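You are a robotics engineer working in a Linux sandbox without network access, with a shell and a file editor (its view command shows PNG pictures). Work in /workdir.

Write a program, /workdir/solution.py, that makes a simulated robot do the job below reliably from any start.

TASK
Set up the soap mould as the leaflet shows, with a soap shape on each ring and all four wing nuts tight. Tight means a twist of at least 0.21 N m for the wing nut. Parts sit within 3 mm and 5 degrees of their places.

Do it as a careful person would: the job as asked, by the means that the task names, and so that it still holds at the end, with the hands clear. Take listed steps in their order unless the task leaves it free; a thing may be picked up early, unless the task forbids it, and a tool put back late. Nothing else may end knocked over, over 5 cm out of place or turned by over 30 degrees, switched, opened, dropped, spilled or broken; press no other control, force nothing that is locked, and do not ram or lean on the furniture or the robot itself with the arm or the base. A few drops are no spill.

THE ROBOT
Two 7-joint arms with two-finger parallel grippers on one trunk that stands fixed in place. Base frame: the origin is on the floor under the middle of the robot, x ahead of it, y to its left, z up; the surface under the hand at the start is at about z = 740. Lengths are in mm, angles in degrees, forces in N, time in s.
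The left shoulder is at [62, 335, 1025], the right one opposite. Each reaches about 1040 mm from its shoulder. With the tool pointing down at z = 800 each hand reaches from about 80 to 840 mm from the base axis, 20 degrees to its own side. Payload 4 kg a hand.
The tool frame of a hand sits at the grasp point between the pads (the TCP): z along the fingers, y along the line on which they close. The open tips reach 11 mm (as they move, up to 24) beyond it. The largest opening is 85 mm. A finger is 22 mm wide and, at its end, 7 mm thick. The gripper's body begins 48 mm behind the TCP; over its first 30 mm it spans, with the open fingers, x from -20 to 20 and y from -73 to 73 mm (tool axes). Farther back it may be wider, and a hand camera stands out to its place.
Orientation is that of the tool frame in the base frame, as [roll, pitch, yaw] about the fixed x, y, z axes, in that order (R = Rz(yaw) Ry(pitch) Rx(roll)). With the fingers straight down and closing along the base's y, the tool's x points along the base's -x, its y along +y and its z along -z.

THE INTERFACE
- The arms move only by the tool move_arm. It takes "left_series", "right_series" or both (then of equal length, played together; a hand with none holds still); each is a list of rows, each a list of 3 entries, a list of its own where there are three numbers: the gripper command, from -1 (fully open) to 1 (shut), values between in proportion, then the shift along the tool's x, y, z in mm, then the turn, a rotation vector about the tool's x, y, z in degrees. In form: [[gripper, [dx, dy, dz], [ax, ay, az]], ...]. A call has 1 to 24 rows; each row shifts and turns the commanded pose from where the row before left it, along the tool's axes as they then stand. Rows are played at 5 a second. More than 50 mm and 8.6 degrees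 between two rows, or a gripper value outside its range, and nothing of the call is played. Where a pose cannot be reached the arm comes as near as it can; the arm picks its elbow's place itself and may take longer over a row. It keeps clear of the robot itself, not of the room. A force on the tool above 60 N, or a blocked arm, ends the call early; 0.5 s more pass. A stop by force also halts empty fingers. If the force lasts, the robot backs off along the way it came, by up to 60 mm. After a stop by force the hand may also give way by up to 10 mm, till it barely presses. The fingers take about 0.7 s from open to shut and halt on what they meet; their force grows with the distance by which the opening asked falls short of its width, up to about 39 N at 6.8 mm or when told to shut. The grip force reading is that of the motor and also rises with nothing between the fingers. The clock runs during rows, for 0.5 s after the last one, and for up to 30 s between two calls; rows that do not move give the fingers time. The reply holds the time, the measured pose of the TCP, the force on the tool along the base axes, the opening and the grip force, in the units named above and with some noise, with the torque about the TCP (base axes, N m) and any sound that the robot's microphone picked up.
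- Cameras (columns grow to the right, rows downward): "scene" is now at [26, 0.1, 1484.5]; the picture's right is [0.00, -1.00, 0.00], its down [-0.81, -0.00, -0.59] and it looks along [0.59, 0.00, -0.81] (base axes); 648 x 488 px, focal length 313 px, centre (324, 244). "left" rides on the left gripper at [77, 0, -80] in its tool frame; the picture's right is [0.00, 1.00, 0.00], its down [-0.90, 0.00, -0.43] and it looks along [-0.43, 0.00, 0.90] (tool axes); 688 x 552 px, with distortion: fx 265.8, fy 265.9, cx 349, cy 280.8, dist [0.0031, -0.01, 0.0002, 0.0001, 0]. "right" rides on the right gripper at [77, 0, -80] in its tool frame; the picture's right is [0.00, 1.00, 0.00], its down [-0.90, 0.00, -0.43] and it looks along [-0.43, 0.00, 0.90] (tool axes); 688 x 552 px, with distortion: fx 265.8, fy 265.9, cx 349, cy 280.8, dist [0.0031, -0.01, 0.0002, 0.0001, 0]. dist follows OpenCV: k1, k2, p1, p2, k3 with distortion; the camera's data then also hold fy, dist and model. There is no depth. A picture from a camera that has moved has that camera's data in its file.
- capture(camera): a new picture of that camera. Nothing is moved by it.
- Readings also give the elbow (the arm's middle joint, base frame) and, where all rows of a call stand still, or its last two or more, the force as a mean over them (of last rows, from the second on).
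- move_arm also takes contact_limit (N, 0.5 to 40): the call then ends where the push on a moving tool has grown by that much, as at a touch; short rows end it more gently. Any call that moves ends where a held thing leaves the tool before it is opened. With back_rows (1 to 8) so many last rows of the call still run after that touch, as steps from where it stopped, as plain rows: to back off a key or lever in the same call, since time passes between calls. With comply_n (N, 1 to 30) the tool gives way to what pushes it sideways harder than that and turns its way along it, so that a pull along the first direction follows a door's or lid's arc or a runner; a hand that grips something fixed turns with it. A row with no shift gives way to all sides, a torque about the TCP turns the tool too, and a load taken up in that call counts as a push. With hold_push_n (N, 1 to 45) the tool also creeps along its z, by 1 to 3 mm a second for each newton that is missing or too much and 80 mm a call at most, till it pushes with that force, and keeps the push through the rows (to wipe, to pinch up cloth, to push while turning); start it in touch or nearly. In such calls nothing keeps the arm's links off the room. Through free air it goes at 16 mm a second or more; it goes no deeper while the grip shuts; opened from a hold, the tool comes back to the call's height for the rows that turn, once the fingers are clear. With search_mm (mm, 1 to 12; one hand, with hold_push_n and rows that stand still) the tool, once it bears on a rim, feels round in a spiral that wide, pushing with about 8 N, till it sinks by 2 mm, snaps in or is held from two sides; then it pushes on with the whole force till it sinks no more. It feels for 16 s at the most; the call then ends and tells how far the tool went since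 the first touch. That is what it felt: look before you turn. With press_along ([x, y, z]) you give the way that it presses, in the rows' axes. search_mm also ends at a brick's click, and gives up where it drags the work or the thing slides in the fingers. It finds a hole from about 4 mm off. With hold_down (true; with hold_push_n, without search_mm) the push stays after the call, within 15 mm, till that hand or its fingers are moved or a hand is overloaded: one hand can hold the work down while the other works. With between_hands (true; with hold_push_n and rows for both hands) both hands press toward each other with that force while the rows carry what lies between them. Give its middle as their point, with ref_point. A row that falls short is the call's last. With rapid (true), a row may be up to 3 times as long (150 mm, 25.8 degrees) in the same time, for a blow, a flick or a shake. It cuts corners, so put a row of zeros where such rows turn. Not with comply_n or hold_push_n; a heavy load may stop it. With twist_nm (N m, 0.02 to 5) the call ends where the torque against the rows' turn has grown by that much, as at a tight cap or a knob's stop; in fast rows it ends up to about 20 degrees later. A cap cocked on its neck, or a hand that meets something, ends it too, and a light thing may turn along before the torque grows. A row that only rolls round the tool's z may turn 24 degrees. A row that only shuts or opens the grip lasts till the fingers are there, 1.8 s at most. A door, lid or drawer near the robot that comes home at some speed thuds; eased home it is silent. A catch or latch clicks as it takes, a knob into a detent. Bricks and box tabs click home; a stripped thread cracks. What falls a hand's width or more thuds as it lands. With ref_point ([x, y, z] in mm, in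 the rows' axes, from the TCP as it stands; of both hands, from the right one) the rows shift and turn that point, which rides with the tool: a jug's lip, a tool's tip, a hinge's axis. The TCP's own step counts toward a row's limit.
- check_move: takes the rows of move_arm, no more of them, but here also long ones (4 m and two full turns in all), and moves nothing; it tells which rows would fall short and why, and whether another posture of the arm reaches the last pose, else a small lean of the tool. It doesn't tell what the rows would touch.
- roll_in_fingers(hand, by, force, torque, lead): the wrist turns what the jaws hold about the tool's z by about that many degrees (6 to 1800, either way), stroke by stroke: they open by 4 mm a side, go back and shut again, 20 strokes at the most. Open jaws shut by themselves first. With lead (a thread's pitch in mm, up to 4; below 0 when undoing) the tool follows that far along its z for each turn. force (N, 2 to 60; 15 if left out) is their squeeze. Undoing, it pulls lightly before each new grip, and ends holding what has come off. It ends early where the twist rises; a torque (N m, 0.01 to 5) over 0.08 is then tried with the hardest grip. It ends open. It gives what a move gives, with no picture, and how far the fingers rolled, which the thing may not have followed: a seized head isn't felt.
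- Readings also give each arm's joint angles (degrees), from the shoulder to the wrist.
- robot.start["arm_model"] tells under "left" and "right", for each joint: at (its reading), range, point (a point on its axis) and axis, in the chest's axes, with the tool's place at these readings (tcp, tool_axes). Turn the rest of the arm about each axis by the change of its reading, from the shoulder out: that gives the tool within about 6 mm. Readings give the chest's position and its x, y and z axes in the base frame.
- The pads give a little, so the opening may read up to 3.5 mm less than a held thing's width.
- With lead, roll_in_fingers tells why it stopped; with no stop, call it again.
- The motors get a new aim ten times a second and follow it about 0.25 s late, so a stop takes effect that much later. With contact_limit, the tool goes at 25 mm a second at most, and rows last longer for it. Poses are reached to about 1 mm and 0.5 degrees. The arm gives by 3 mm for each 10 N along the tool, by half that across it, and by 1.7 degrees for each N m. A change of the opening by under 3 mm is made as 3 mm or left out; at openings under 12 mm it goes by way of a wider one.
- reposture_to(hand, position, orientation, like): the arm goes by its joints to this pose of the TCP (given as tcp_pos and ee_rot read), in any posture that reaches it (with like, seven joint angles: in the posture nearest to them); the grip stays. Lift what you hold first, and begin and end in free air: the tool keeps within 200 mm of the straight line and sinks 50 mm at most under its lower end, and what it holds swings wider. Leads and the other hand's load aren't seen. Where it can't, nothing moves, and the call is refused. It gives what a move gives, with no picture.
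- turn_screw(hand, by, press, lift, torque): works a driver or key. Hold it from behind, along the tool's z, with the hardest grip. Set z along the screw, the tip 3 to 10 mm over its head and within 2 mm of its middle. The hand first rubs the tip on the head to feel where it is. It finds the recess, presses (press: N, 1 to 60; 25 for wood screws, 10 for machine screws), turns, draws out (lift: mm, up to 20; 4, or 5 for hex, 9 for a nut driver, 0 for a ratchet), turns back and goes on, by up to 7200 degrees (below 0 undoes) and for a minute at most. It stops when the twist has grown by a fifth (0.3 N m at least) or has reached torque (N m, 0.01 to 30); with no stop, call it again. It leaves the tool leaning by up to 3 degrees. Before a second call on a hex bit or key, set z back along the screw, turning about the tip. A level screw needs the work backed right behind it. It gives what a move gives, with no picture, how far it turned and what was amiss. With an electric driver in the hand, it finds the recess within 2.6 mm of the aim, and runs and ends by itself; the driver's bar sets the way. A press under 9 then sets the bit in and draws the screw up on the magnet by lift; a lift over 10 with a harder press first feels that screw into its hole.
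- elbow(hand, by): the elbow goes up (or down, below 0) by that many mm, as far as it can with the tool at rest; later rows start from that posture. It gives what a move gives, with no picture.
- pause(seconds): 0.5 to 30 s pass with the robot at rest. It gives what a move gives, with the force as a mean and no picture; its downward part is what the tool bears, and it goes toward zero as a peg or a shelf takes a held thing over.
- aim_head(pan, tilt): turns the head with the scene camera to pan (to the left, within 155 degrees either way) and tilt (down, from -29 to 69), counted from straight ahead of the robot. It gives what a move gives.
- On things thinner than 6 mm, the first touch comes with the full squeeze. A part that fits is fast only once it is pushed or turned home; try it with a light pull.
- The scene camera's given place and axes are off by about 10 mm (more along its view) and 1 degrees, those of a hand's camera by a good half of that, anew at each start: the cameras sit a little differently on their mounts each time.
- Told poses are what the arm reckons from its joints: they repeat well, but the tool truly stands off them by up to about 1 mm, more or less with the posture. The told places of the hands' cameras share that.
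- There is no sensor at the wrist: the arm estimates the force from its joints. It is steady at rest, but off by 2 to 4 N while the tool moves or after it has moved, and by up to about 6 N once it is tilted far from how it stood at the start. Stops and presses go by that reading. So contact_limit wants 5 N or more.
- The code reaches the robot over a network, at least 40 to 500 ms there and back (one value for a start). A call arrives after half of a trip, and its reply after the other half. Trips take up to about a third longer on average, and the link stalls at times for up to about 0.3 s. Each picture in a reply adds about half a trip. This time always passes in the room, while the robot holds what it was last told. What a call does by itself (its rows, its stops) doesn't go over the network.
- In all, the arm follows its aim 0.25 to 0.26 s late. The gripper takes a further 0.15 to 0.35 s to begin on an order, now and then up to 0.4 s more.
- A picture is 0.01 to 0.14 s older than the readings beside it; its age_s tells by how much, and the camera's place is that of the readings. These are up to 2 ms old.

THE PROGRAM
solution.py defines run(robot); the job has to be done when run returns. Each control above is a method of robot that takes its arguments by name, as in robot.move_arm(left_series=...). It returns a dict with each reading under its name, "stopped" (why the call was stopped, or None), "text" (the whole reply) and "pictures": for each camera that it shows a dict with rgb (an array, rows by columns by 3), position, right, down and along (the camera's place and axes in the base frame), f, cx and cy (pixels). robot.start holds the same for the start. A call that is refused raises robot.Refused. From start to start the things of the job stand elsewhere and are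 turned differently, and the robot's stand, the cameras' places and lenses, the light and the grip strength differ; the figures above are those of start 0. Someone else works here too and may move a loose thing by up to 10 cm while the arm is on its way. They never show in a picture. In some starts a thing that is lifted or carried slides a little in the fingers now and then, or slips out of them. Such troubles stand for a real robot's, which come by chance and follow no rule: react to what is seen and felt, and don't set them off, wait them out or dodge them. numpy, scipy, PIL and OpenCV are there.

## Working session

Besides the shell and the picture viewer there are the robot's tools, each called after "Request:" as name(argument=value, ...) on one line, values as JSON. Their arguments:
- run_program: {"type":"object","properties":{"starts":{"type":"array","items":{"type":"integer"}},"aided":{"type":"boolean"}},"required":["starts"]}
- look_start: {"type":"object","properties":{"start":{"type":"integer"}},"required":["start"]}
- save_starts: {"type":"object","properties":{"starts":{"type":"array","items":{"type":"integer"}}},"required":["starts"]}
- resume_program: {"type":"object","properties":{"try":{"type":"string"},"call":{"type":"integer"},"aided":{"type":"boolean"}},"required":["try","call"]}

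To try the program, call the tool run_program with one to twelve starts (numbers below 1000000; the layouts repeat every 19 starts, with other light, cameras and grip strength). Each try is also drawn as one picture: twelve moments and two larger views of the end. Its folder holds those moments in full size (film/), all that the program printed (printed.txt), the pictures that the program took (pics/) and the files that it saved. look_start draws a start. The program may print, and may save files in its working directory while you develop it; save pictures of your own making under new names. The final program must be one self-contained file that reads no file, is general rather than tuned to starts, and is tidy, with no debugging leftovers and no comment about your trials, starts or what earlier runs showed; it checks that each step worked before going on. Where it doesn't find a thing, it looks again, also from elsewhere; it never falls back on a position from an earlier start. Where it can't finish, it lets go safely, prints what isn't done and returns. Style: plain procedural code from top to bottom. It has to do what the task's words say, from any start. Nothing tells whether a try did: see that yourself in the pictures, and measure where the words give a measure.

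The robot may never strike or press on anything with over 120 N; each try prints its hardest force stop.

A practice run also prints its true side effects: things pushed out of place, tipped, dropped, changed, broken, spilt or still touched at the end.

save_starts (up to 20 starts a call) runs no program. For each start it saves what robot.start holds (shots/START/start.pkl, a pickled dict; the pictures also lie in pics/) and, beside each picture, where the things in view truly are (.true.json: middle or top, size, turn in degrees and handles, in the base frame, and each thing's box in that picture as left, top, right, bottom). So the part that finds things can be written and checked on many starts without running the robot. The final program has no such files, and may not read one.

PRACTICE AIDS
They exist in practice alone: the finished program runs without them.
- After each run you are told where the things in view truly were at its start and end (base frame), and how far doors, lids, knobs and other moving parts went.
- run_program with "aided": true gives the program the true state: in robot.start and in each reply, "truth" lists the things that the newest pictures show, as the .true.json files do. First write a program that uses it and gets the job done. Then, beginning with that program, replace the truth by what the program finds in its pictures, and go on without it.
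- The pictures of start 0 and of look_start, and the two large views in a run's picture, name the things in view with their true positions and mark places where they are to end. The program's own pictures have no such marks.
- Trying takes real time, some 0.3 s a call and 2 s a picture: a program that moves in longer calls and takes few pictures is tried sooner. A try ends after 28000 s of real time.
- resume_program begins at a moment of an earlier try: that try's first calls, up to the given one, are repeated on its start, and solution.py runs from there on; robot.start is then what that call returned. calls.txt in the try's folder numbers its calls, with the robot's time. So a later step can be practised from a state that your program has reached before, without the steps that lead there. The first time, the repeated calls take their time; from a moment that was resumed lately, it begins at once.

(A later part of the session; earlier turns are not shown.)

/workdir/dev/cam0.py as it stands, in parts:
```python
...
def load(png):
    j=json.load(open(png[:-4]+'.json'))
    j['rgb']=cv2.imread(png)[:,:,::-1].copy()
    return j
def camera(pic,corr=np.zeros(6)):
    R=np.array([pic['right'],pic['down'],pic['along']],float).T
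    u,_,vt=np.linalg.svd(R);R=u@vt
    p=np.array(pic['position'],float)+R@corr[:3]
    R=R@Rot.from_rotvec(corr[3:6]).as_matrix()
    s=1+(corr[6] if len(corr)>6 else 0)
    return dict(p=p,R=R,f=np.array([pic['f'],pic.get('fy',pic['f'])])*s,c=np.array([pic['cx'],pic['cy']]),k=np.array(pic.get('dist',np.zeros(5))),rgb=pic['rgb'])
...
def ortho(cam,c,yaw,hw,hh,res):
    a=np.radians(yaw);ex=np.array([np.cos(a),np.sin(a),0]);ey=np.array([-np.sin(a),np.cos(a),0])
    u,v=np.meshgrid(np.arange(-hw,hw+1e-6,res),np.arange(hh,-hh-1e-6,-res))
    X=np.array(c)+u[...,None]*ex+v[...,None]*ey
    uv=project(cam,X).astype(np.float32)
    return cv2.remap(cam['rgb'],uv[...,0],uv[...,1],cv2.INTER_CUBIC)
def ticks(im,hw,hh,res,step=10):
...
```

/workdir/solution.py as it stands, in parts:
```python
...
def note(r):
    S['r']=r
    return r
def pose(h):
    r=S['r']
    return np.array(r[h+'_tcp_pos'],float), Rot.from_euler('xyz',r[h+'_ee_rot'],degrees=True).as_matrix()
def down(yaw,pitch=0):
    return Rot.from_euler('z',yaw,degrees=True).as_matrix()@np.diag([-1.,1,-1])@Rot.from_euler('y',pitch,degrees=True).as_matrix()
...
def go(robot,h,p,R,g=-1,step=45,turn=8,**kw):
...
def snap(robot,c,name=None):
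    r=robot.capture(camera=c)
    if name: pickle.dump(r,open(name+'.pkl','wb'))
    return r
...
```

Request:
run_program(starts=[5,11])

```text
start 5: the program ran to its end; ended at 86 s after 22 calls; force stops 0; side effects: none; picture: runs/005_start5/film.png
truly, at the start (base frame, mm): mould base middle [390.0, 58.0, 781.0], turned -2.0 degrees; long divider middle [321.0, -162.0, 768.0], turned -98.0 degrees; long wall middle [230.0, 379.0, 760.0], turned -88.0 degrees; end wall middle [355.0, -166.0, 768.0], turned -98.0 degrees; cross divider middle [257.0, -153.0, 768.0], turned -98.0 degrees; clamp bar middle [370.0, 435.0, 746.0], turned -89.0 degrees; long wall middle [292.0, 418.0, 760.0], turned 84.0 degrees; end wall middle [392.0, -171.0, 768.0], turned -98.0 degrees; cross divider middle [289.0, -157.0, 768.0], turned -98.0 degrees; clamp bar middle [477.0, 318.0, 746.0], turned -120.0 degrees; soap heart middle [646.0, -192.0, 752.0], turned 24.0 degrees; soap star middle [433.0, -339.0, 752.0], turned 108.0 degrees; soap flower middle [506.0, -110.0, 752.0], turned -150.0 degrees; soap flower middle [553.0, -321.0, 752.0], turned -148.0 degrees; soap star middle [475.0, -252.0, 752.0], turned -158.0 degrees; soap heart middle [212.0, -14.0, 752.0], turned 66.0 degrees
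truly, at the end (base frame, mm): mould base middle [390.0, 58.0, 781.0], turned -2.0 degrees; long divider middle [321.0, -162.0, 768.0], turned -98.0 degrees; long wall middle [230.0, 379.0, 760.0], turned -88.0 degrees; end wall middle [355.0, -166.0, 768.0], turned -98.0 degrees; cross divider middle [257.0, -153.0, 768.0], turned -98.0 degrees; clamp bar middle [370.0, 435.0, 746.0], turned -89.0 degrees; long wall middle [292.0, 418.0, 760.0], turned 84.0 degrees; end wall middle [392.0, -171.0, 768.0], turned -98.0 degrees; cross divider middle [289.0, -157.0, 768.0], turned -98.0 degrees; clamp bar middle [477.0, 318.0, 746.0], turned -120.0 degrees; soap heart middle [646.0, -192.0, 752.0], turned 24.0 degrees; soap star middle [433.0, -339.0, 752.0], turned 108.0 degrees; soap flower middle [506.0, -110.0, 752.0], turned -150.0 degrees; soap flower middle [553.0, -321.0, 752.0], turned -148.0 degrees; soap star middle [475.0, -252.0, 752.0], turned -158.0 degrees; soap heart middle [212.0, -14.0, 752.0], turned 66.0 degrees
8   10.9    0.   103.2    0.    65.9 -100.8] [135.1, -302.2, 1438.0]
[  10.8   10.9    0.   103.2   -0.    65.9 -100.8]
56.4 [13.6, 10.9, 3.4, 103.2, -0.8, 66.0, -99.8] [138.9, 316.0, 1438.0] None [419.7 260.  999.7] e: [-0.08, -0.03, 0.08]
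right_grip_width: 85.0
right_gripper_force: 0.0
right_joint angles: [24.6, 10.7, 16.4, 104.1, -3.3, 65.5, -97.4]
right_elbow: [135.1, -302.2, 1438.0]
chest position: [0.1, 0.1, 1024.7]
chest axes: [[1.0, 0.0, 0.0], [0.0, 1.0, 0.0], [0.0, 0.0, 1.0]]
head pan, tilt: [9.8, 61.5]
left t 58.0 err [ 0.5 -0.1 -0.1] [ 0.  -0.   0.2] J [11.4, 18.9, 0.8, 113.8, -0.3, 47.3, -100.7] F [-3.0, 1.6, -2.2] []
   plan [  10.8   18.8    0.   113.9   -0.    47.2 -100.8] [195.0, 307.9, 1422.9]
left t 61.1 err [-0.4  0.   0.5] [ 0.2 -0.  -0.3] J [34.4, 43.8, -0.2, 68.3, 0.3, 68.0, -124.4] F [-2.9, 3.5, -1.0] []
   plan [  34.4   43.8    0.    68.4   -0.    67.8 -124.4] [303.9, 169.9, 1328.0]
left t 64.9 err [ 0.   0.5 -0.5] [-0.06 -0.21  0.4 ] J [24.7, 45.5, -19.8, 68.2, 15.1, 68.6, -54.8] F [-4.6, 3.8, -0.9] []
   plan [ 34.4  43.8   0.   68.4  -0.   67.8 -44.4] [334.0, 211.0, 1321.1]
left t 68.1 err [-0.2  0.2 -0.9] [-0.07  0.19 -0.3 ] J [16.4, 49.7, -38.8, 67.3, 29.9, 72.6, 16.7] F [-2.6, 4.7, -1.1] []
   plan [34.4 43.8  0.  68.4 -0.  67.8 35.6] [367.0, 246.9, 1300.1]
left t 71.3 err [-0.3  0.2  0.5] [-0.02  0.1   0.3 ] J [24.6, 45.6, -20.0, 67.8, 15.1, 69.1, -54.6] F [-3.0, 3.6, -1.5] []
   plan [ 34.4  43.8   0.   68.4  -0.   67.8 -44.4] [334.0, 211.1, 1320.9]
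left t 74.4 err [ 0.9 -0.8  0.5] [-0.2 -0.3 -0.1] J [2.9, 38.4, -0.1, 79.0, -0.2, 62.3, -92.8] F [-1.9, 1.2, -0.9] []
   plan [  3.   38.5   0.   79.   -0.   62.6 -93. ] [320.9, 321.9, 1354.9]
left t 77.0 err [-0.5  0.8  0.2] [ 0.4 -0.  -0.3] J [23.7, 11.4, -2.4, 124.9, 1.2, 43.8, -116.6] F [-0.4, 2.1, 0.3] []
   plan [  25.5   11.4    0.   125.1   -0.    43.6 -115.5] [137.9, 301.9, 1437.2]
left t 80.0 err [-0.3  0.4  0.4] [-0.25  0.2   0.4 ] J [50.6, 11.8, 30.0, 125.8, -8.8, 44.3, -175.2] F [-2.8, 2.9, 0.1] []
   plan [ 25.5  11.4   0.  125.   -0.   43.6 174.5] [120.9, 265.1, 1436.0]
left t 82.8 err [-1.5 -1.2 -0.4] [ 0.2 -0.  -0.4] J [48.5, 48.6, 9.2, 59.1, -7.1, 73.0, -129.9] F [-1.6, 3.4, 0.6] []
   plan [  44.2   48.5    0.    58.9   -0.    72.6 -134.2] [274.2, 96.9, 1301.8]
left t 85.7 err [-1.4  1.1  0.3] [-0.3 -0.2 -0.2] J [22.4, 10.4, 14.2, 104.0, -3.0, 65.7, -97.0] F [-1.1, 3.1, -0.9] []
   plan [  10.8   10.9    0.   103.2   -0.    65.9 -100.8] [134.1, 306.1, 1437.9]

start 11: the program ran to its end; ended at 70 s after 22 calls; force stops 0; side effects: none; picture: runs/005_start11/film.png
truly, at the start (base frame, mm): mould base middle [495.0, -80.0, 781.0], turned -90.0 degrees; long divider middle [384.0, -342.0, 768.0], turned -89.0 degrees; long wall middle [315.0, -64.0, 760.0], turned -96.0 degrees; end wall middle [418.0, -342.0, 768.0], turned -89.0 degrees; cross divider middle [320.0, -344.0, 768.0], turned -89.0 degrees; clamp bar middle [470.0, 212.0, 746.0], turned -79.0 degrees; long wall middle [356.0, 214.0, 760.0], turned 99.0 degrees; end wall middle [537.0, -524.0, 760.0], turned 98.0 degrees; cross divider middle [352.0, -343.0, 768.0], turned -89.0 degrees; clamp bar middle [556.0, 180.0, 746.0], turned -94.0 degrees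; soap heart middle [548.0, -259.0, 752.0], turned 11.0 degrees; soap star middle [540.0, -373.0, 752.0], turned -147.0 degrees; soap flower middle [737.0, -380.0, 752.0], turned 17.0 degrees; soap flower middle [630.0, -486.0, 752.0], turned -111.0 degrees; soap star middle [674.0, -397.0, 752.0], turned 138.0 degrees; soap heart middle [655.0, -228.0, 752.0], turned 16.0 degrees
truly, at the end (base frame, mm): mould base middle [495.0, -80.0, 781.0], turned -90.0 degrees; long divider middle [384.0, -342.0, 768.0], turned -89.0 degrees; long wall middle [315.0, -64.0, 760.0], turned -96.0 degrees; end wall middle [418.0, -342.0, 768.0], turned -89.0 degrees; cross divider middle [320.0, -344.0, 768.0], turned -89.0 degrees; clamp bar middle [470.0, 212.0, 746.0], turned -79.0 degrees; long wall middle [356.0, 214.0, 760.0], turned 99.0 degrees; end wall middle [537.0, -524.0, 760.0], turned 98.0 degrees; cross divider middle [352.0, -343.0, 768.0], turned -89.0 degrees; clamp bar middle [556.0, 180.0, 746.0], turned -94.0 degrees; soap heart middle [548.0, -259.0, 752.0], turned 11.0 degrees; soap star middle [540.0, -373.0, 752.0], turned -147.0 degrees; soap flower middle [737.0, -380.0, 752.0], turned 17.0 degrees; soap flower middle [630.0, -486.0, 752.0], turned -111.0 degrees; soap star middle [674.0, -397.0, 752.0], turned 138.0 degrees; soap heart middle [655.0, -228.0, 752.0], turned 16.0 degrees
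    0.   103.2   -0.    65.9 -100.8] [136.1, -301.1, 1437.9]
[  10.8   10.9    0.   103.2   -0.    65.9 -100.8]
44.1 [13.3, 10.9, 2.8, 103.1, -0.5, 66.0, -100.1] [139.0, 317.1, 1438.0] None [ 420.3  259.6 1000.3] e: [0.07, 0.15, -0.05]
right_grip_width: 85.3
right_gripper_force: 0.0
right_joint angles: [24.5, 10.9, 16.1, 103.5, -3.1, 66.0, -97.6]
right_elbow: [136.1, -301.1, 1437.9]
chest position: [0.2, 0.1, 1024.6]
chest axes: [[1.0, 0.0, 0.0], [0.0, 1.0, 0.0], [0.0, 0.0, 1.0]]
head pan, tilt: [-5.6, 57.7]
left t 45.4 err [-0.4 -0.4  0. ] [ 0.1 -0.1  0.4] J [11.2, 18.8, 0.3, 114.1, 0.0, 47.1, -101.3] F [-1.2, -0.8, 0.8] []
   plan [  10.8   18.9    0.   113.9   -0.    47.2 -100.8] [194.0, 309.1, 1423.0]
left t 47.5 err [-1.   0.  -0.2] [ 0.   0.1 -0. ] J [33.9, 43.9, -0.9, 68.4, 0.6, 67.9, -124.8] F [-2.4, -0.1, 1.5] []
   plan [  34.4   43.8    0.    68.3   -0.    67.8 -124.4] [305.0, 172.0, 1328.1]
left t 50.4 err [ 0.5 -0.4  0.3] [-0.05 -0.31 -0.1 ] J [25.2, 45.3, -18.7, 68.1, 14.3, 68.5, -53.9] F [-1.7, -1.4, 1.0] []
   plan [ 34.4  43.8   0.   68.4  -0.   67.8 -44.4] [332.0, 208.0, 1322.1]
left t 53.2 err [-0.4  0.8  0. ] [-0.04  0.41 -0.2 ] J [16.8, 49.4, -37.7, 67.1, 28.8, 72.7, 17.3] F [-1.7, -1.7, 1.7] []
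   plan [34.4 43.8  0.  68.4 -0.  67.8 35.6] [365.8, 244.9, 1301.1]
left t 56.1 err [ 0.  -0.1  0.1] [-0.02  0.1   0.1 ] J [25.1, 45.5, -18.8, 67.8, 14.2, 68.9, -53.9] F [-2.6, -0.2, 1.8] []
   plan [ 34.4  43.8   0.   68.4  -0.   67.8 -44.4] [333.1, 207.9, 1321.1]
left t 58.8 err [0.8 0.4 0.5] [-0.2 -0.4 -0.1] J [2.7, 38.3, -0.2, 79.2, -0.1, 62.2, -92.8] F [-0.4, -0.1, 1.7] []
   plan [  3.   38.5   0.   78.9  -0.   62.6 -93. ] [321.1, 323.0, 1355.1]
left t 61.0 err [-0.5 -0.6 -0.2] [ 0.   0.  -0.1] J [23.4, 11.5, -2.6, 125.0, 0.8, 43.5, -116.4] F [0.1, 0.4, 0.8] []
   plan [  25.5   11.4    0.   125.    -0.    43.6 -115.5] [139.1, 302.0, 1436.9]
left t 63.7 err [ 0.5 -0.2  0.1] [-0.09  0.35  0.4 ] J [51.6, 12.2, 31.2, 125.6, -9.3, 44.6, -174.8] F [-2.5, 0.6, 2.2] []
   plan [  25.6   11.4    0.   125.  -180.   -43.6   -5.6] [121.9, 261.0, 1435.0]
left t 66.4 err [-0.8 -1.  -0.3] [ 0.4 -0.1 -0.3] J [48.9, 48.7, 10.1, 58.8, -7.5, 73.3, -129.7] F [-2.1, -0.2, 0.8] []
   plan [  44.2   48.5    0.    58.8   -0.    72.6 -134.2] [273.1, 94.9, 1301.2]
left t 69.7 err [-0.6 -0.2 -1.7] [-0.2 -0.   0.1] J [24.7, 10.9, 16.8, 104.0, -3.7, 65.6, -96.7] F [-1.7, -0.1, 1.3] []
   plan [  10.8   10.9    0.   103.2   -0.    65.9 -100.8] [136.1, 301.0, 1438.0]
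```

```bash
cd /workdir; ls -d runs/*; stat -c '%y %n' runs/00[56]*/solution.py runs/00[56]*/pics/000_left.png runs/00[56]*/film.png; cat runs/005_start5/printed.txt
```

```text
runs/002_start1
runs/003_start0
runs/004_start0
runs/005_start11
runs/005_start5
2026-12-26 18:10:30.904362283 +0000 runs/005_start11/solution.py
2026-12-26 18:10:32.323147557 +0000 runs/005_start5/solution.py
1970-01-01 00:00:00.000000000 +0000 runs/005_start11/pics/000_left.png
1970-01-01 00:00:00.000000000 +0000 runs/005_start5/pics/000_left.png
1970-01-01 00:00:00.000000000 +0000 runs/005_start11/film.png
1970-01-01 00:00:00.000000000 +0000 runs/005_start5/film.png
[  10.8   10.9    0.   103.2    0.    65.9 -100.8]
13.3 [10.8, 10.9, 0.1, 103.2, -0.1, 65.9, -100.7] [139.0, -320.1, 1438.0] None [ 420.  -259.6 1000.5] e: [-0.03, 0.01, -0.13]
right_grip_width: 85.0
right_gripper_force: 0.0
right_joint angles: [10.8, 10.9, 0.1, 103.2, -0.1, 65.9, -100.7]
right_elbow: [139.0, -320.1, 1438.0]
chest position: [0.1, 0.1, 1024.7]
chest axes: [[1.0, 0.0, 0.0], [0.0, 1.0, 0.0], [0.0, 0.0, 1.0]]
head pan, tilt: [9.8, 61.5]
right t 15.0 err [-0.3 -0.3 -0.4] [0.1 0.1 0. ] J [11.0, 18.9, 0.4, 113.9, -0.3, 47.3, -100.3] F [-1.4, -0.1, -0.5] []
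   plan [  10.8   18.8    0.   113.9    0.    47.2 -100.8] [195.0, -309.0, 1422.9]
right t 17.6 err [ 0.5  0.  -1.3] [-0.   0.1  0. ] J [34.2, 44.0, -0.2, 68.3, 0.2, 67.8, -124.4] F [0.4, 0.6, -2.2] []
   plan [  34.4   43.8    0.    68.4    0.    67.8 -124.4] [305.0, -170.0, 1327.0]
right t 20.8 err [ 0.  -0.5 -0.1] [-0.27 -0.36 -0.  ] J [25.0, 45.5, -19.6, 68.0, 15.4, 68.8, -54.6] F [-0.6, 0.0, -0.4] []
   plan [ 34.4  43.8   0.   68.4   0.   67.8 -44.4] [332.9, -208.9, 1321.0]
right t 24.0 err [ 1.  -0.  -0.5] [-0.05  0.44 -0.1 ] J [16.7, 49.8, -38.2, 66.7, 29.3, 73.0, 16.8] F [0.3, 0.4, -1.6] []
   plan [34.4 43.8  0.  68.4  0.  67.8 35.6] [367.0, -245.1, 1298.9]
right t 27.0 err [-0.8  0.4  0.3] [ 0.2  -0.03  0.2 ] J [24.8, 45.4, -19.5, 68.2, 14.6, 68.6, -53.9] F [0.4, 0.3, -1.4] []
   plan [ 34.4  43.8   0.   68.4   0.   67.8 -44.4] [333.0, -210.1, 1321.9]
right t 30.2 err [-0.7 -0.9  1.3] [ 0.2 -0.1 -0.4] J [3.4, 38.2, 1.0, 79.3, -0.9, 62.4, -92.7] F [-1.5, 0.4, -0.5] []
   plan [  3.   38.5   0.   78.9   0.   62.6 -93. ] [319.9, -320.0, 1355.8]
right t 32.9 err [-1.1 -1.2 -1.4] [-0.2 -0.1  0.2] J [22.8, 11.5, -3.2, 125.4, 1.2, 43.2, -116.6] F [0.2, 0.6, -0.3] []
   plan [  25.5   11.4    0.   125.1    0.    43.6 -115.5] [139.0, -302.9, 1437.1]
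right t 35.9 err [0.5 0.3 0.1] [ 0.09  0.03 -0.1 ] J [51.5, 12.0, 30.7, 125.8, -8.8, 44.3, -175.1] F [-1.1, 0.2, -1.6] []
   plan [ 25.5  11.4   0.  125.1   0.   43.6 174.5] [120.9, -262.9, 1436.2]
right t 38.7 err [-0.8  0.2 -1.8] [-0.5  0.2  0.3] J [48.6, 48.9, 9.7, 58.6, -7.4, 73.5, -129.7] F [-1.0, 0.3, -1.3] []
   plan [  44.2   48.5    0.    58.9    0.    72.6 -134.2] [273.9, -95.1, 1300.9]
right t 42.4 err [-0.6  0.6 -1.2] [-0.  -0.2 -0.2] J [24.6, 10.7, 16.4, 104.1, -3.3, 65.5, -97.4] F [-1.4, 0.9, -2.4] []
   plan [  10.8   10.9    0.   103.2    0.    65.9 -100.8] [135.1, -302.2, 1438.0]
[  10.8   10.9    0.   103.2   -0.    65.9 -100.8]
56.4 [13.6, 10.9, 3.4, 103.2, -0.8, 66.0, -99.8] [138.9, 316.0, 1438.0] None [419.7 260.  999.7] e: [-0.08, -0.03, 0.08]
right_grip_width: 85.0
right_gripper_force: 0.0
right_joint angles: [24.6, 10.7, 16.4, 104.1, -3.3, 65.5, -97.4]
right_elbow: [135.1, -302.2, 1438.0]
chest position: [0.1, 0.1, 1024.7]
chest axes: [[1.0, 0.0, 0.0], [0.0, 1.0, 0.0], [0.0, 0.0, 1.0]]
head pan, tilt: [9.8, 61.5]
left t 58.0 err [ 0.5 -0.1 -0.1] [ 0.  -0.   0.2] J [11.4, 18.9, 0.8, 113.8, -0.3, 47.3, -100.7] F [-3.0, 1.6, -2.2] []
   plan [  10.8   18.8    0.   113.9   -0.    47.2 -100.8] [195.0, 307.9, 1422.9]
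left t 61.1 err [-0.4  0.   0.5] [ 0.2 -0.  -0.3] J [34.4, 43.8, -0.2, 68.3, 0.3, 68.0, -124.4] F [-2.9, 3.5, -1.0] []
   plan [  34.4   43.8    0.    68.4   -0.    67.8 -124.4] [303.9, 169.9, 1328.0]
left t 64.9 err [ 0.   0.5 -0.5] [-0.06 -0.21  0.4 ] J [24.7, 45.5, -19.8, 68.2, 15.1, 68.6, -54.8] F [-4.6, 3.8, -0.9] []
   plan [ 34.4  43.8   0.   68.4  -0.   67.8 -44.4] [334.0, 211.0, 1321.1]
left t 68.1 err [-0.2  0.2 -0.9] [-0.07  0.19 -0.3 ] J [16.4, 49.7, -38.8, 67.3, 29.9, 72.6, 16.7] F [-2.6, 4.7, -1.1] []
   plan [34.4 43.8  0.  68.4 -0.  67.8 35.6] [367.0, 246.9, 1300.1]
left t 71.3 err [-0.3  0.2  0.5] [-0.02  0.1   0.3 ] J [24.6, 45.6, -20.0, 67.8, 15.1, 69.1, -54.6] F [-3.0, 3.6, -1.5] []
   plan [ 34.4  43.8   0.   68.4  -0.   67.8 -44.4] [334.0, 211.1, 1320.9]
left t 74.4 err [ 0.9 -0.8  0.5] [-0.2 -0.3 -0.1] J [2.9, 38.4, -0.1, 79.0, -0.2, 62.3, -92.8] F [-1.9, 1.2, -0.9] []
   plan [  3.   38.5   0.   79.   -0.   62.6 -93. ] [320.9, 321.9, 1354.9]
left t 77.0 err [-0.5  0.8  0.2] [ 0.4 -0.  -0.3] J [23.7, 11.4, -2.4, 124.9, 1.2, 43.8, -116.6] F [-0.4, 2.1, 0.3] []
   plan [  25.5   11.4    0.   125.1   -0.    43.6 -115.5] [137.9, 301.9, 1437.2]
left t 80.0 err [-0.3  0.4  0.4] [-0.25  0.2   0.4 ] J [50.6, 11.8, 30.0, 125.8, -8.8, 44.3, -175.2] F [-2.8, 2.9, 0.1] []
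   plan [ 25.5  11.4   0.  125.   -0.   43.6 174.5] [120.9, 265.1, 1436.0]
left t 82.8 err [-1.5 -1.2 -0.4] [ 0.2 -0.  -0.4] J [48.5, 48.6, 9.2, 59.1, -7.1, 73.0, -129.9] F [-1.6, 3.4, 0.6] []
   plan [  44.2   48.5    0.    58.9   -0.    72.6 -134.2] [274.2, 96.9, 1301.8]
left t 85.7 err [-1.4  1.1  0.3] [-0.3 -0.2 -0.2] J [22.4, 10.4, 14.2, 104.0, -3.0, 65.7, -97.0] F [-1.1, 3.1, -0.9] []
   plan [  10.8   10.9    0.   103.2   -0.    65.9 -100.8] [134.1, 306.1, 1437.9]
```

```bash
cd /workdir; cat > dev/t5.py <<'E'
import sys; sys.path.insert(0,'dev')
from cam0 import *
from collections import defaultdict
st=defaultdict(list)
for s in range(19):
    d=pickle.load(open(f'shots/{s}/start.pkl','rb'))
    for c in('left','right'):
        p=d['pictures'][c];cam=camera(p);rgb=cv2.GaussianBlur(p['rgb'],(0,0),.7).astype(float)
        L=np.log(rgb+6)
        o=ortho(cam,[480,0,740],-90,380,160,4).reshape(-1,3).astype(float);o=o[o.max(1)>70];lo=np.log(o+6)
        k=lo[:,2]-lo[:,0];sel=k>np.percentile(k,90)-.12;t=np.median(lo[sel],0)
        st['table'].append([t[0]-t[1],t[2]-t[1],t[1]])
        F=np.dstack([L[...,0]-L[...,1]-t[0]+t[1],L[...,2]-L[...,1]-t[2]+t[1],L.max(2)-t.max()])
        for th in json.load(open(f'shots/{s}/pics/000_{c}.true.json'))['things']:
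            l,tp,r,b=th['box']
            if l<10 or r>678 or tp<10 or b>325: continue
            f=F[tp:b+1,l:r+1].reshape(-1,3);n=th['name']
            if n=='cross divider': g=f[f[:,2]>np.percentile(f[:,2],90)]
            elif n=='long divider': g=f[f[:,0]<-.2];g=g[g[:,2]>np.percentile(g[:,2],70)] if len(g) else g
            elif n=='mould base':
                g=f[(np.hypot(f[:,0],f[:,1])<.2)&(f[:,2]>.2)]
                if len(g): st['liner'].append(np.median(g,0))
                g=f[f[:,1]<-.25]
            else:
                g=f[np.hypot(f[:,0],f[:,1])>.25]
                if len(g): g=g[g[:,2]>np.percentile(g[:,2],50)]
            if len(g): st[n].append(np.median(g,0))
for k,v in st.items():
    v=np.array(v);print(f'{k:14s}',len(v),' '.join(str(np.percentile(v[:,i],[0,10,50,90,100]).round(2)) for i in range(3)))
o=[]
for s in range(19):
    d=pickle.load(open(f'shots/{s}/start.pkl','rb'))
    o.append(np.hstack([d['pictures']['right']['rgb'][80:380,170:560],d['pictures']['left']['rgb'][80:380,250:670]]))
cv2.imwrite('dev/g.png',np.vstack([np.hstack([o[i],o[i+1]]) for i in (1,3,5,13,15)])[:,:,::-1])
E
python3 dev/t5.py
```

```text
Traceback (most recent call last):
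  File "/workdir/dev/t5.py", line 15, in <module>
    l,tp,r,b=th['box']
             ~~^^^^^^^
KeyError: 'box'
```

View /workdir/dev/g.png

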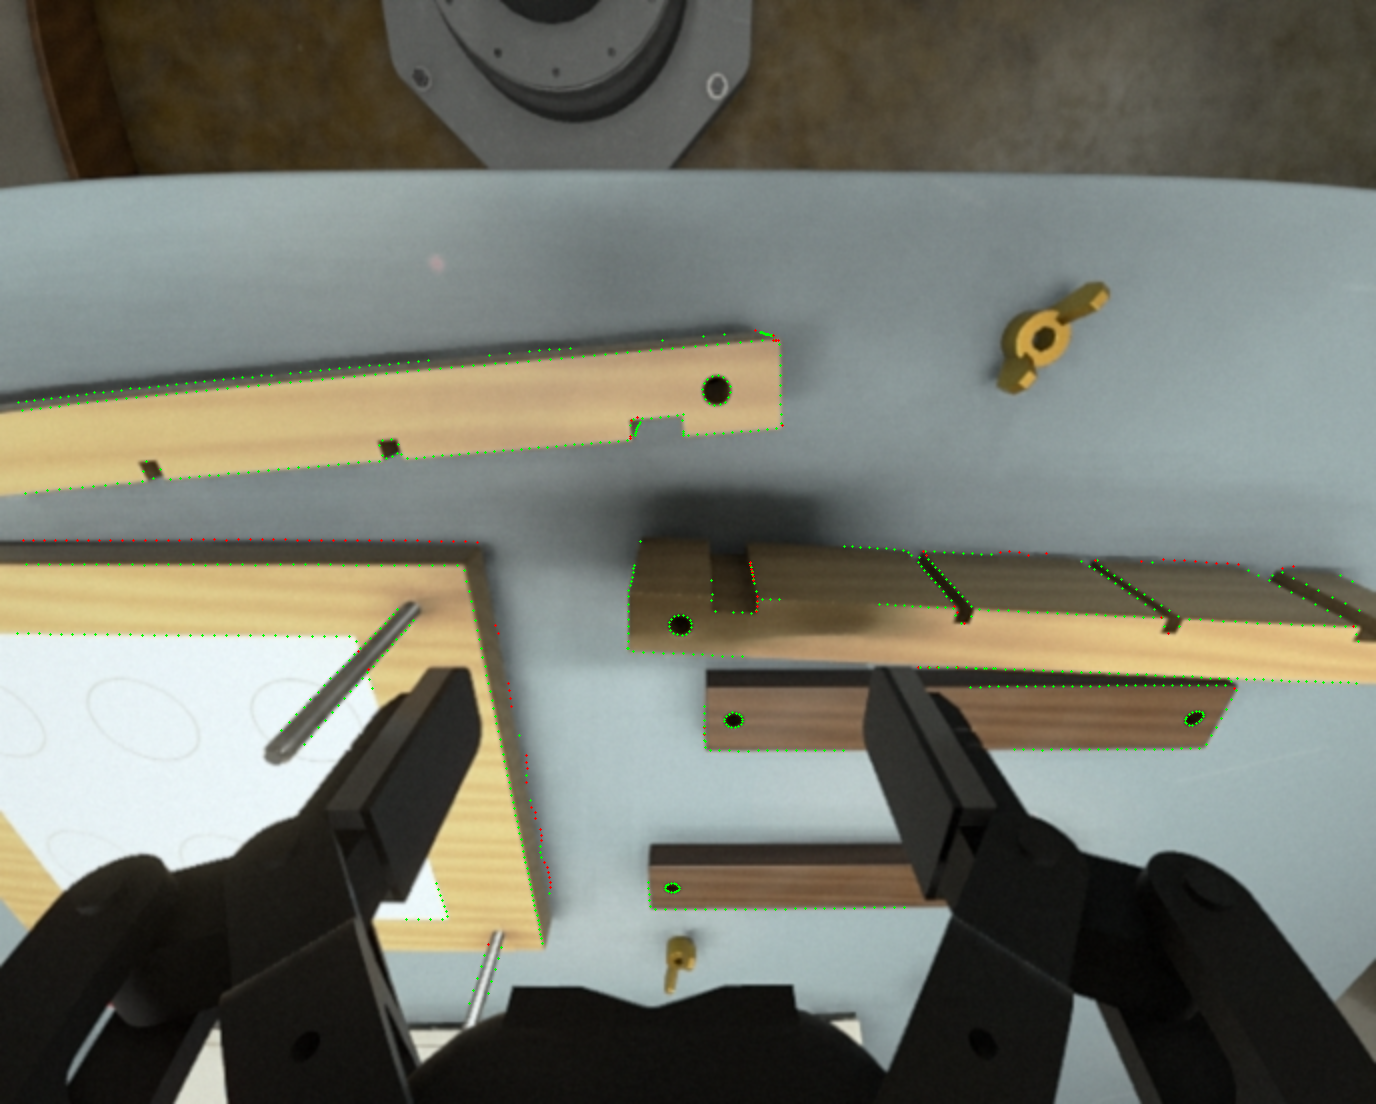

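```bash
cd /workdir; sed -i "s/l,tp,r,b=th\['box'\]/l,tp,r,b=th.get('box',[0,0,0,0])/" dev/t5.py; python3 dev/t5.py
```

```text
table          38 [-0.09 -0.06 -0.03  0.    0.05] [-0.08 -0.06 -0.02  0.02  0.06] [4.85 5.02 5.22 5.37 5.56]
long wall      26 [0.   0.06 0.18 0.23 0.25] [-0.35 -0.34 -0.33 -0.28 -0.26] [0.01 0.11 0.22 0.28 0.4 ]
end wall       52 [-0.04  0.1   0.18  0.24  0.27] [-0.35 -0.33 -0.3  -0.27 -0.23] [-0.43  0.06  0.19  0.34  0.4 ]
clamp bar      32 [0.21 0.23 0.25 0.28 0.29] [-0.23 -0.22 -0.17 -0.15 -0.14] [-0.36 -0.32 -0.25 -0.18 -0.12]
soap flower    36 [0.34 0.38 0.4  0.44 0.45] [0.41 0.46 0.5  0.53 0.54] [-0.39 -0.07  0.06  0.15  0.19]
long divider   21 [-0.24 -0.23 -0.21 -0.2  -0.2 ] [0.19 0.2  0.22 0.27 0.28] [-0.71 -0.51 -0.26  0.04  0.06]
cross divider  41 [-0.05  0.02  0.04  0.06  0.1 ] [-0.08 -0.05 -0.01  0.02  0.02] [0.05 0.09 0.22 0.39 0.46]
soap heart     43 [0.67 0.88 1.06 1.17 1.23] [0.   0.06 0.11 0.13 0.16] [-0.18  0.03  0.22  0.32  0.39]
soap star      49 [-0.05  0.02  0.1   0.25  0.27] [-0.99 -0.92 -0.65 -0.45 -0.3 ] [-0.21  0.12  0.26  0.38  0.41]
liner          9 [0.01 0.02 0.04 0.05 0.06] [-0.04 -0.02  0.01  0.03  0.04] [0.24 0.26 0.36 0.45 0.46]
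mould base     10 [0.1  0.12 0.16 0.2  0.22] [-0.34 -0.32 -0.3  -0.29 -0.29] [0.19 0.19 0.29 0.38 0.4 ]
```

View /workdir/dev/g.png

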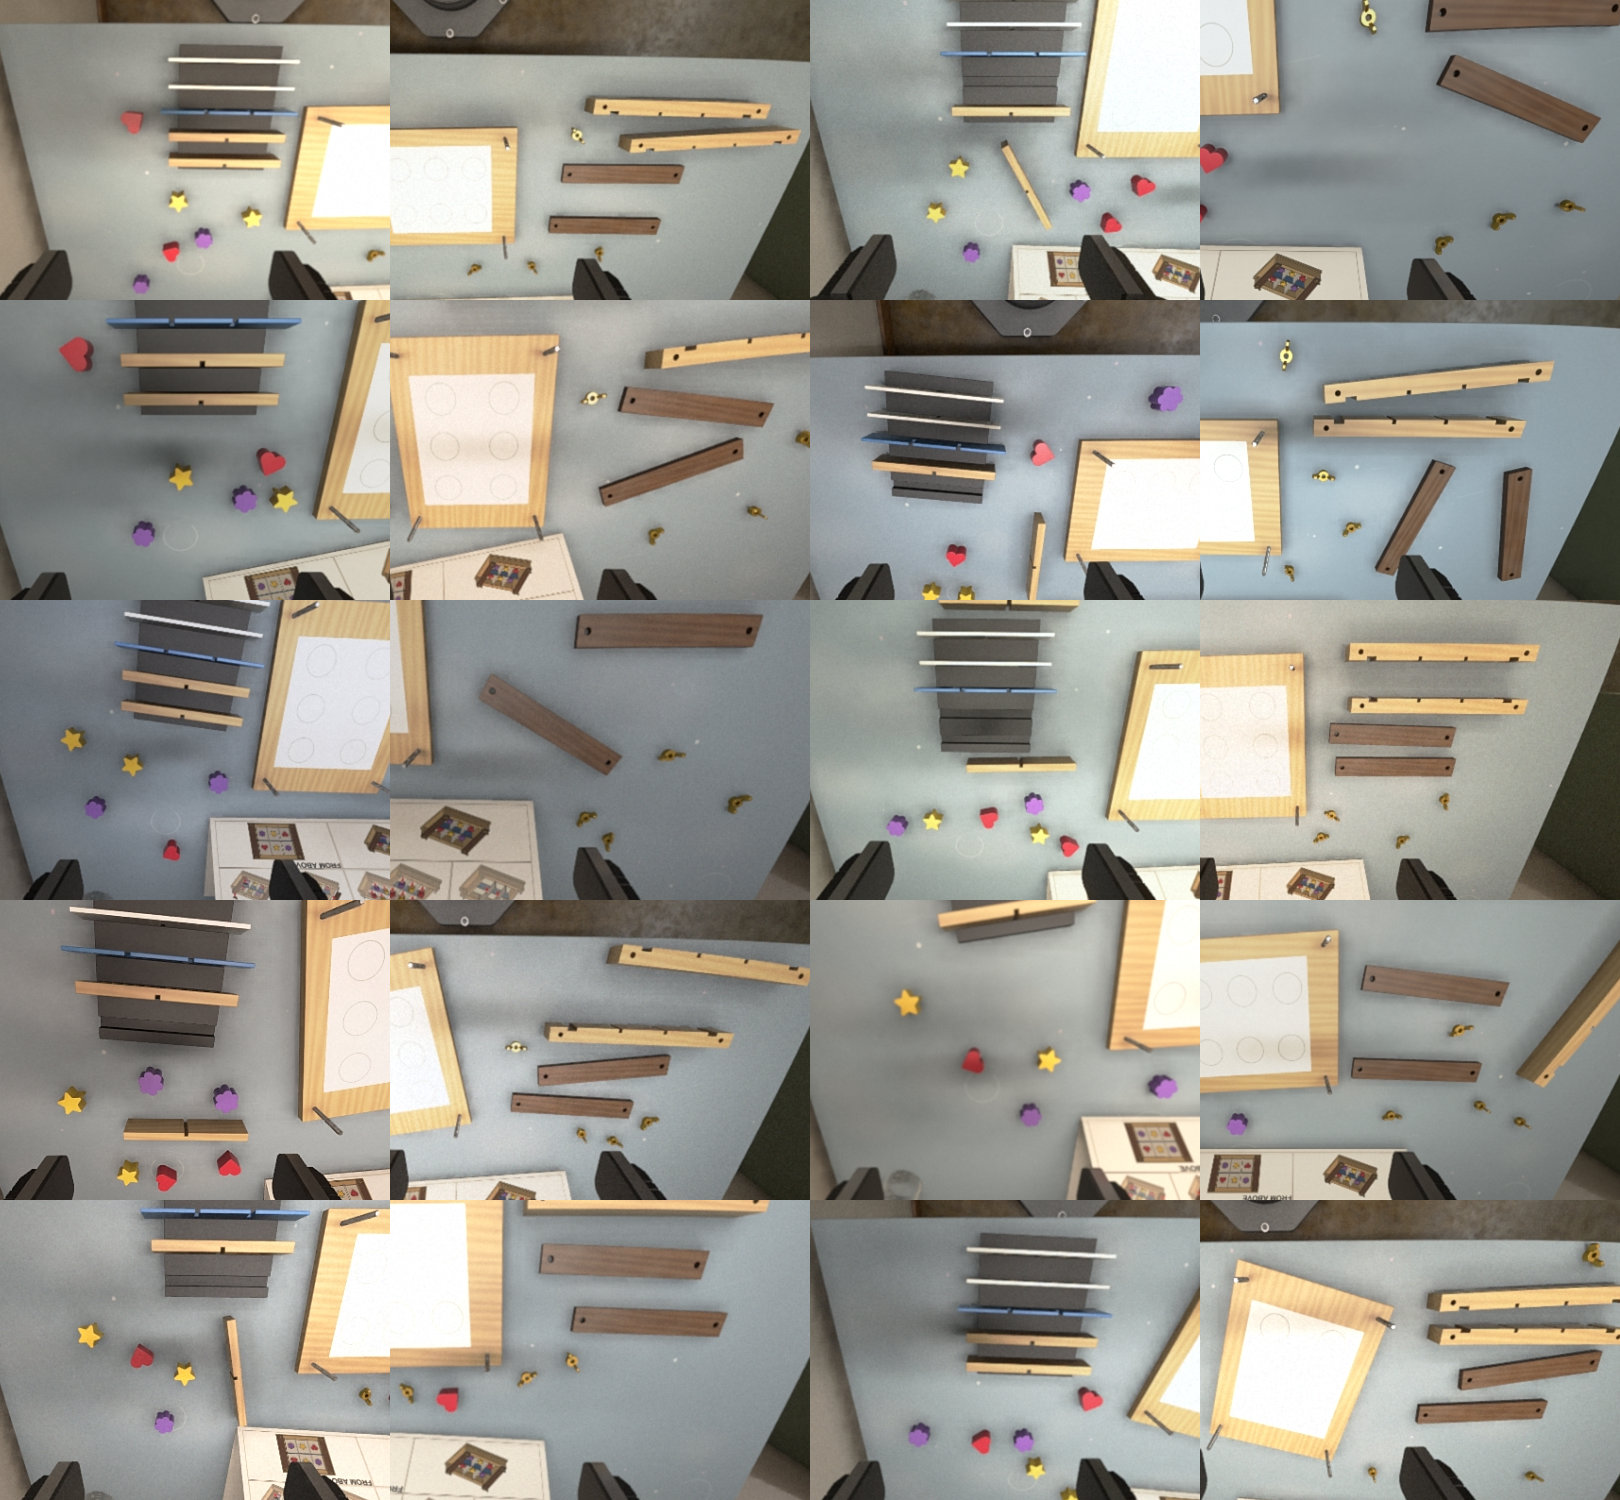

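```bash
cd /workdir; python3 - <<'E'
import sys; sys.path.insert(0,'dev')
from cam0 import *
cam=camera(load('runs/003_start0/pics/018_left.png'),np.r_[4.75,.26,-1.31,np.radians([-.21,.5,-.08])])
d=cam['R']@[(522-349)/266,(169-280.8)/266,1];print(cam['p']+d*(746-cam['p'][2])/d[2])
E
sed -n '1,/^def run/p' solution.py | head -n -1 > dev/lib1.py
cat dev/lib1.py > solution.py; cat >> solution.py <<'E'
def look(robot,h,c,yaw,pitch):
    R=down(yaw,pitch);go(robot,h,np.array(c)-R@[77,0,-80],R);snap(robot,h)
def run(robot):
    note(robot.start)
    go(robot,'right',[480,-300,950],down(60))
    for c in ([486,-482,764],[644,-432,764],[586,-252,764]):
        R=down(90);go(robot,'right',np.array(c)+[0,0,130]-R@[77,0,-80],R);snap(robot,'right')
    go(robot,'right',[500,-200,950],down(90));
    go(robot,'left',[450,228,900],down(30))
    look(robot,'left',[372,228,855],30,0)
    for yaw in (20,50,100):
        R=down(yaw);go(robot,'left',[372,228,800],R);snap(robot,'left')
    go(robot,'left',[372,228,900],down(90))
    go(robot,'left',[450,200,950],down(90))
    # left camera looks at the right fingers
    R=down(90,-45)
    go(robot,'left',[500,120,930],down(90))
    R=down(-0,0)
    go(robot,'left',[500,120,930],down(0))
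    go(robot,'left',[500,120,930],down(-60))
    go(robot,'right',[500,-130,930],down(90))
    go(robot,'left',[500,30,990],down(-90,-40))
    for g in (-1,-.3,0.1,.5,.8,1):
        r=note(robot.move_arm(right_series=[[g,[0,0,0],[0,0,0]]])); print(g,r['right_grip_width'],pose('right')); snap(robot,'left'); snap(robot,'right')
E
```

```text
[371.45166205 254.81441157 746.        ]
```

Request:
run_program(starts=[0])

```text
start 0: the program ran to its end; ended at 34 s after 42 calls; force stops 0; side effects: none; picture: runs/006_start0/film.png
truly, at the start (base frame, mm): mould base middle [543.0, -50.0, 781.0], turned -90.0 degrees; long divider middle [444.0, -313.0, 768.0], turned -85.0 degrees; long wall middle [390.0, 49.0, 760.0], turned -85.0 degrees; end wall middle [478.0, -310.0, 768.0], turned -85.0 degrees; cross divider middle [380.0, -318.0, 768.0], turned -85.0 degrees; clamp bar middle [507.0, 260.0, 746.0], turned -90.0 degrees; long wall middle [452.0, 263.0, 760.0], turned 87.0 degrees; end wall middle [516.0, -307.0, 768.0], turned -85.0 degrees; cross divider middle [412.0, -316.0, 768.0], turned -85.0 degrees; clamp bar middle [609.0, 235.0, 746.0], turned 90.0 degrees; soap heart middle [486.0, -482.0, 752.0], turned -69.0 degrees; soap star middle [799.0, -412.0, 752.0], turned 163.0 degrees; soap flower middle [792.0, -272.0, 752.0], turned 72.0 degrees; soap flower middle [586.0, -252.0, 752.0], turned 10.0 degrees; soap star middle [644.0, -432.0, 752.0], turned -32.0 degrees; soap heart middle [698.0, -145.0, 752.0], turned 91.0 degrees
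truly, at the end (base frame, mm): mould base middle [543.0, -50.0, 781.0], turned -90.0 degrees; long divider middle [444.0, -313.0, 768.0], turned -85.0 degrees; long wall middle [360.0, 41.0, 760.0], turned -70.0 degrees; end wall middle [478.0, -310.0, 768.0], turned -85.0 degrees; cross divider middle [380.0, -318.0, 768.0], turned -85.0 degrees; clamp bar middle [507.0, 260.0, 746.0], turned -90.0 degrees; long wall middle [376.0, 241.0, 760.0], turned 79.0 degrees; end wall middle [516.0, -307.0, 768.0], turned -85.0 degrees; cross divider middle [412.0, -316.0, 768.0], turned -85.0 degrees; clamp bar middle [609.0, 235.0, 746.0], turned 90.0 degrees; soap heart middle [486.0, -482.0, 752.0], turned -69.0 degrees; soap star middle [799.0, -412.0, 752.0], turned 163.0 degrees; soap flower middle [792.0, -272.0, 752.0], turned 72.0 degrees; soap flower middle [586.0, -252.0, 752.0], turned 10.0 degrees; soap star middle [644.0, -432.0, 752.0], turned -32.0 degrees; soap heart middle [698.0, -145.0, 752.0], turned 91.0 degrees
 5.8, 49.7, 130.1] F [-0.4, 0.0, 0.3] []
left t 8.8 err [ 5.  -7.9 12.2] [-1.81 -1.27 -0.5 ] J [2.3, 34.6, -9.3, 117.8, 8.2, 26.8, 133.3] F [-0.7, -11.9, 25.2] []
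left t 9.9 err [-3.4  8.  -9.9] [1.58 0.91 0.8 ] J [11.7, 30.3, -8.2, 127.3, 13.0, 24.6, 128.5] F [0.7, 1.1, 3.3] []
left t 11.5 err [-0.4 -1.3 -0.5] [ 0.26  0.31 -0.2 ] J [17.3, 28.4, -1.3, 127.1, 1.7, 24.8, 110.2] F [-0.9, -1.0, 1.1] []
left t 13.6 err [-0.2 -0.1 -0.2] [0.08 0.12 0.2 ] J [27.7, 28.3, 12.8, 127.7, -14.0, 25.3, 76.1] F [-0.7, 0.3, 1.0] []
left t 15.0 err [-0.2 -0.2  0. ] [ 0.2 -0.  -0.3] J [29.5, 14.6, 13.9, 120.8, -4.5, 45.2, 77.4] F [-0.5, 0.6, 0.0] []
left t 16.2 err [0.5 0.5 0.5] [-0.2  0.1  0.2] J [29.4, 19.7, 15.2, 101.6, -6.2, 59.4, 78.0] F [0.4, 1.4, 1.5] []
left t 17.4 err [ 0.6 -0.4 -0.7] [ 0.1  0.2 -0.1] J [33.6, 30.4, 12.8, 88.3, -7.3, 62.3, 71.1] F [-0.8, 0.6, 1.5] []
left t 20.3 err [-0.7  0.7  0.3] [-0.2 -0.1 -0.3] J [19.9, 30.3, -8.3, 88.4, 4.6, 61.4, 151.1] F [-1.1, 0.3, 0.7] []
left t 22.7 err [0.  0.  0.6] [ 0.  -0.   0.3] J [-10.9, 49.6, -70.8, 86.8, 47.3, 77.7, 175.7] F [-0.9, -0.3, 1.7] []
right t 23.4 err [ -15.1 -139.2  -11.7] [ -0.31  -0.66 -17.6 ] J [-27.7, 83.5, -119.3, 100.1, 77.9, 117.6, 175.4] F [-0.6, -0.2, 1.6] []
left t 25.6 err [ -0.9  23.8 -15.3] [10.23  2.56  7.97] J [-3.3, 97.1, -146.9, 96.0, 94.8, 117.5, 175.3] F [-1.7, -0.7, 1.3] []
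-1 85.2 (array([ 484.9, -269.1,  918.1]), array([[-0.30236805, -0.95314946,  0.0089262 ],
       [-0.95318486,  0.30231847, -0.00649343],
       [ 0.00349065, -0.01047172, -0.99993908]]))
-0.3 55.2 (array([ 484.9, -269.1,  918.1]), array([[-0.30236805, -0.95314946,  0.0089262 ],
       [-0.95318486,  0.30231847, -0.00649343],
       [ 0.00349065, -0.01047172, -0.99993908]]))
0.1 38.4 (array([ 484.9, -269.1,  918.1]), array([[-0.30236805, -0.95314946,  0.0089262 ],
       [-0.95318486,  0.30231847, -0.00649343],
       [ 0.00349065, -0.01047172, -0.99993908]]))
0.5 21.2 (array([ 484.9, -269.1,  918.1]), array([[-0.30236805, -0.95314946,  0.0089262 ],
       [-0.95318486,  0.30231847, -0.00649343],
       [ 0.00349065, -0.01047172, -0.99993908]]))
0.8 8.4 (array([ 484.9, -269.1,  918.1]), array([[-0.30236805, -0.95314946,  0.0089262 ],
       [-0.95318486,  0.30231847, -0.00649343],
       [ 0.00349065, -0.01047172, -0.99993908]]))
1 0.0 (array([ 484.9, -269.1,  918.1]), array([[-0.30236805, -0.95314946,  0.0089262 ],
       [-0.95318486,  0.30231847, -0.00649343],
       [ 0.00349065, -0.01047172, -0.99993908]]))
```

```bash
cd /workdir; cat > dev/t6.py <<'E'
import sys; sys.path.insert(0,'dev')
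from cam0 import *
import glob
CL=np.r_[4.75,.26,-1.31,np.radians([-.21,.5,-.08])];CR=np.r_[3.36,4.65,0.06,np.radians([0.24,-0.51,0.06])]
R=sorted(glob.glob('runs/006_start0/pics/*right.png'))[1:];L=sorted(glob.glob('runs/006_start0/pics/*left.png'))[1:]
print(R,L)
o=[]
for f,c,yaw in zip(R,([486,-483,764],[644,-433,764],[586,-253,764]),(-69,-32,10)):
    o.append(ticks(ortho(camera(load(f),CR),c,yaw,25,25,.1),25,25,.1,5))
o2=[]
for f in L[1:4]:
    o2.append(ticks(ortho(camera(load(f),CL),[371.5,254.8,746],0,25,25,.1),25,25,.1,5))
cv2.imwrite('dev/g.png',np.vstack([np.hstack(o),np.hstack(o2)])[:,:,::-1])
E
python3 dev/t6.py
```

```text
['runs/006_start0/pics/003_right.png', 'runs/006_start0/pics/005_right.png', 'runs/006_start0/pics/007_right.png', 'runs/006_start0/pics/031_right.png', 'runs/006_start0/pics/035_right.png', 'runs/006_start0/pics/038_right.png', 'runs/006_start0/pics/041_right.png', 'runs/006_start0/pics/044_right.png', 'runs/006_start0/pics/048_right.png'] ['runs/006_start0/pics/012_left.png', 'runs/006_start0/pics/014_left.png', 'runs/006_start0/pics/017_left.png', 'runs/006_start0/pics/019_left.png', 'runs/006_start0/pics/030_left.png', 'runs/006_start0/pics/034_left.png', 'runs/006_start0/pics/037_left.png', 'runs/006_start0/pics/040_left.png', 'runs/006_start0/pics/043_left.png', 'runs/006_start0/pics/047_left.png']
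```

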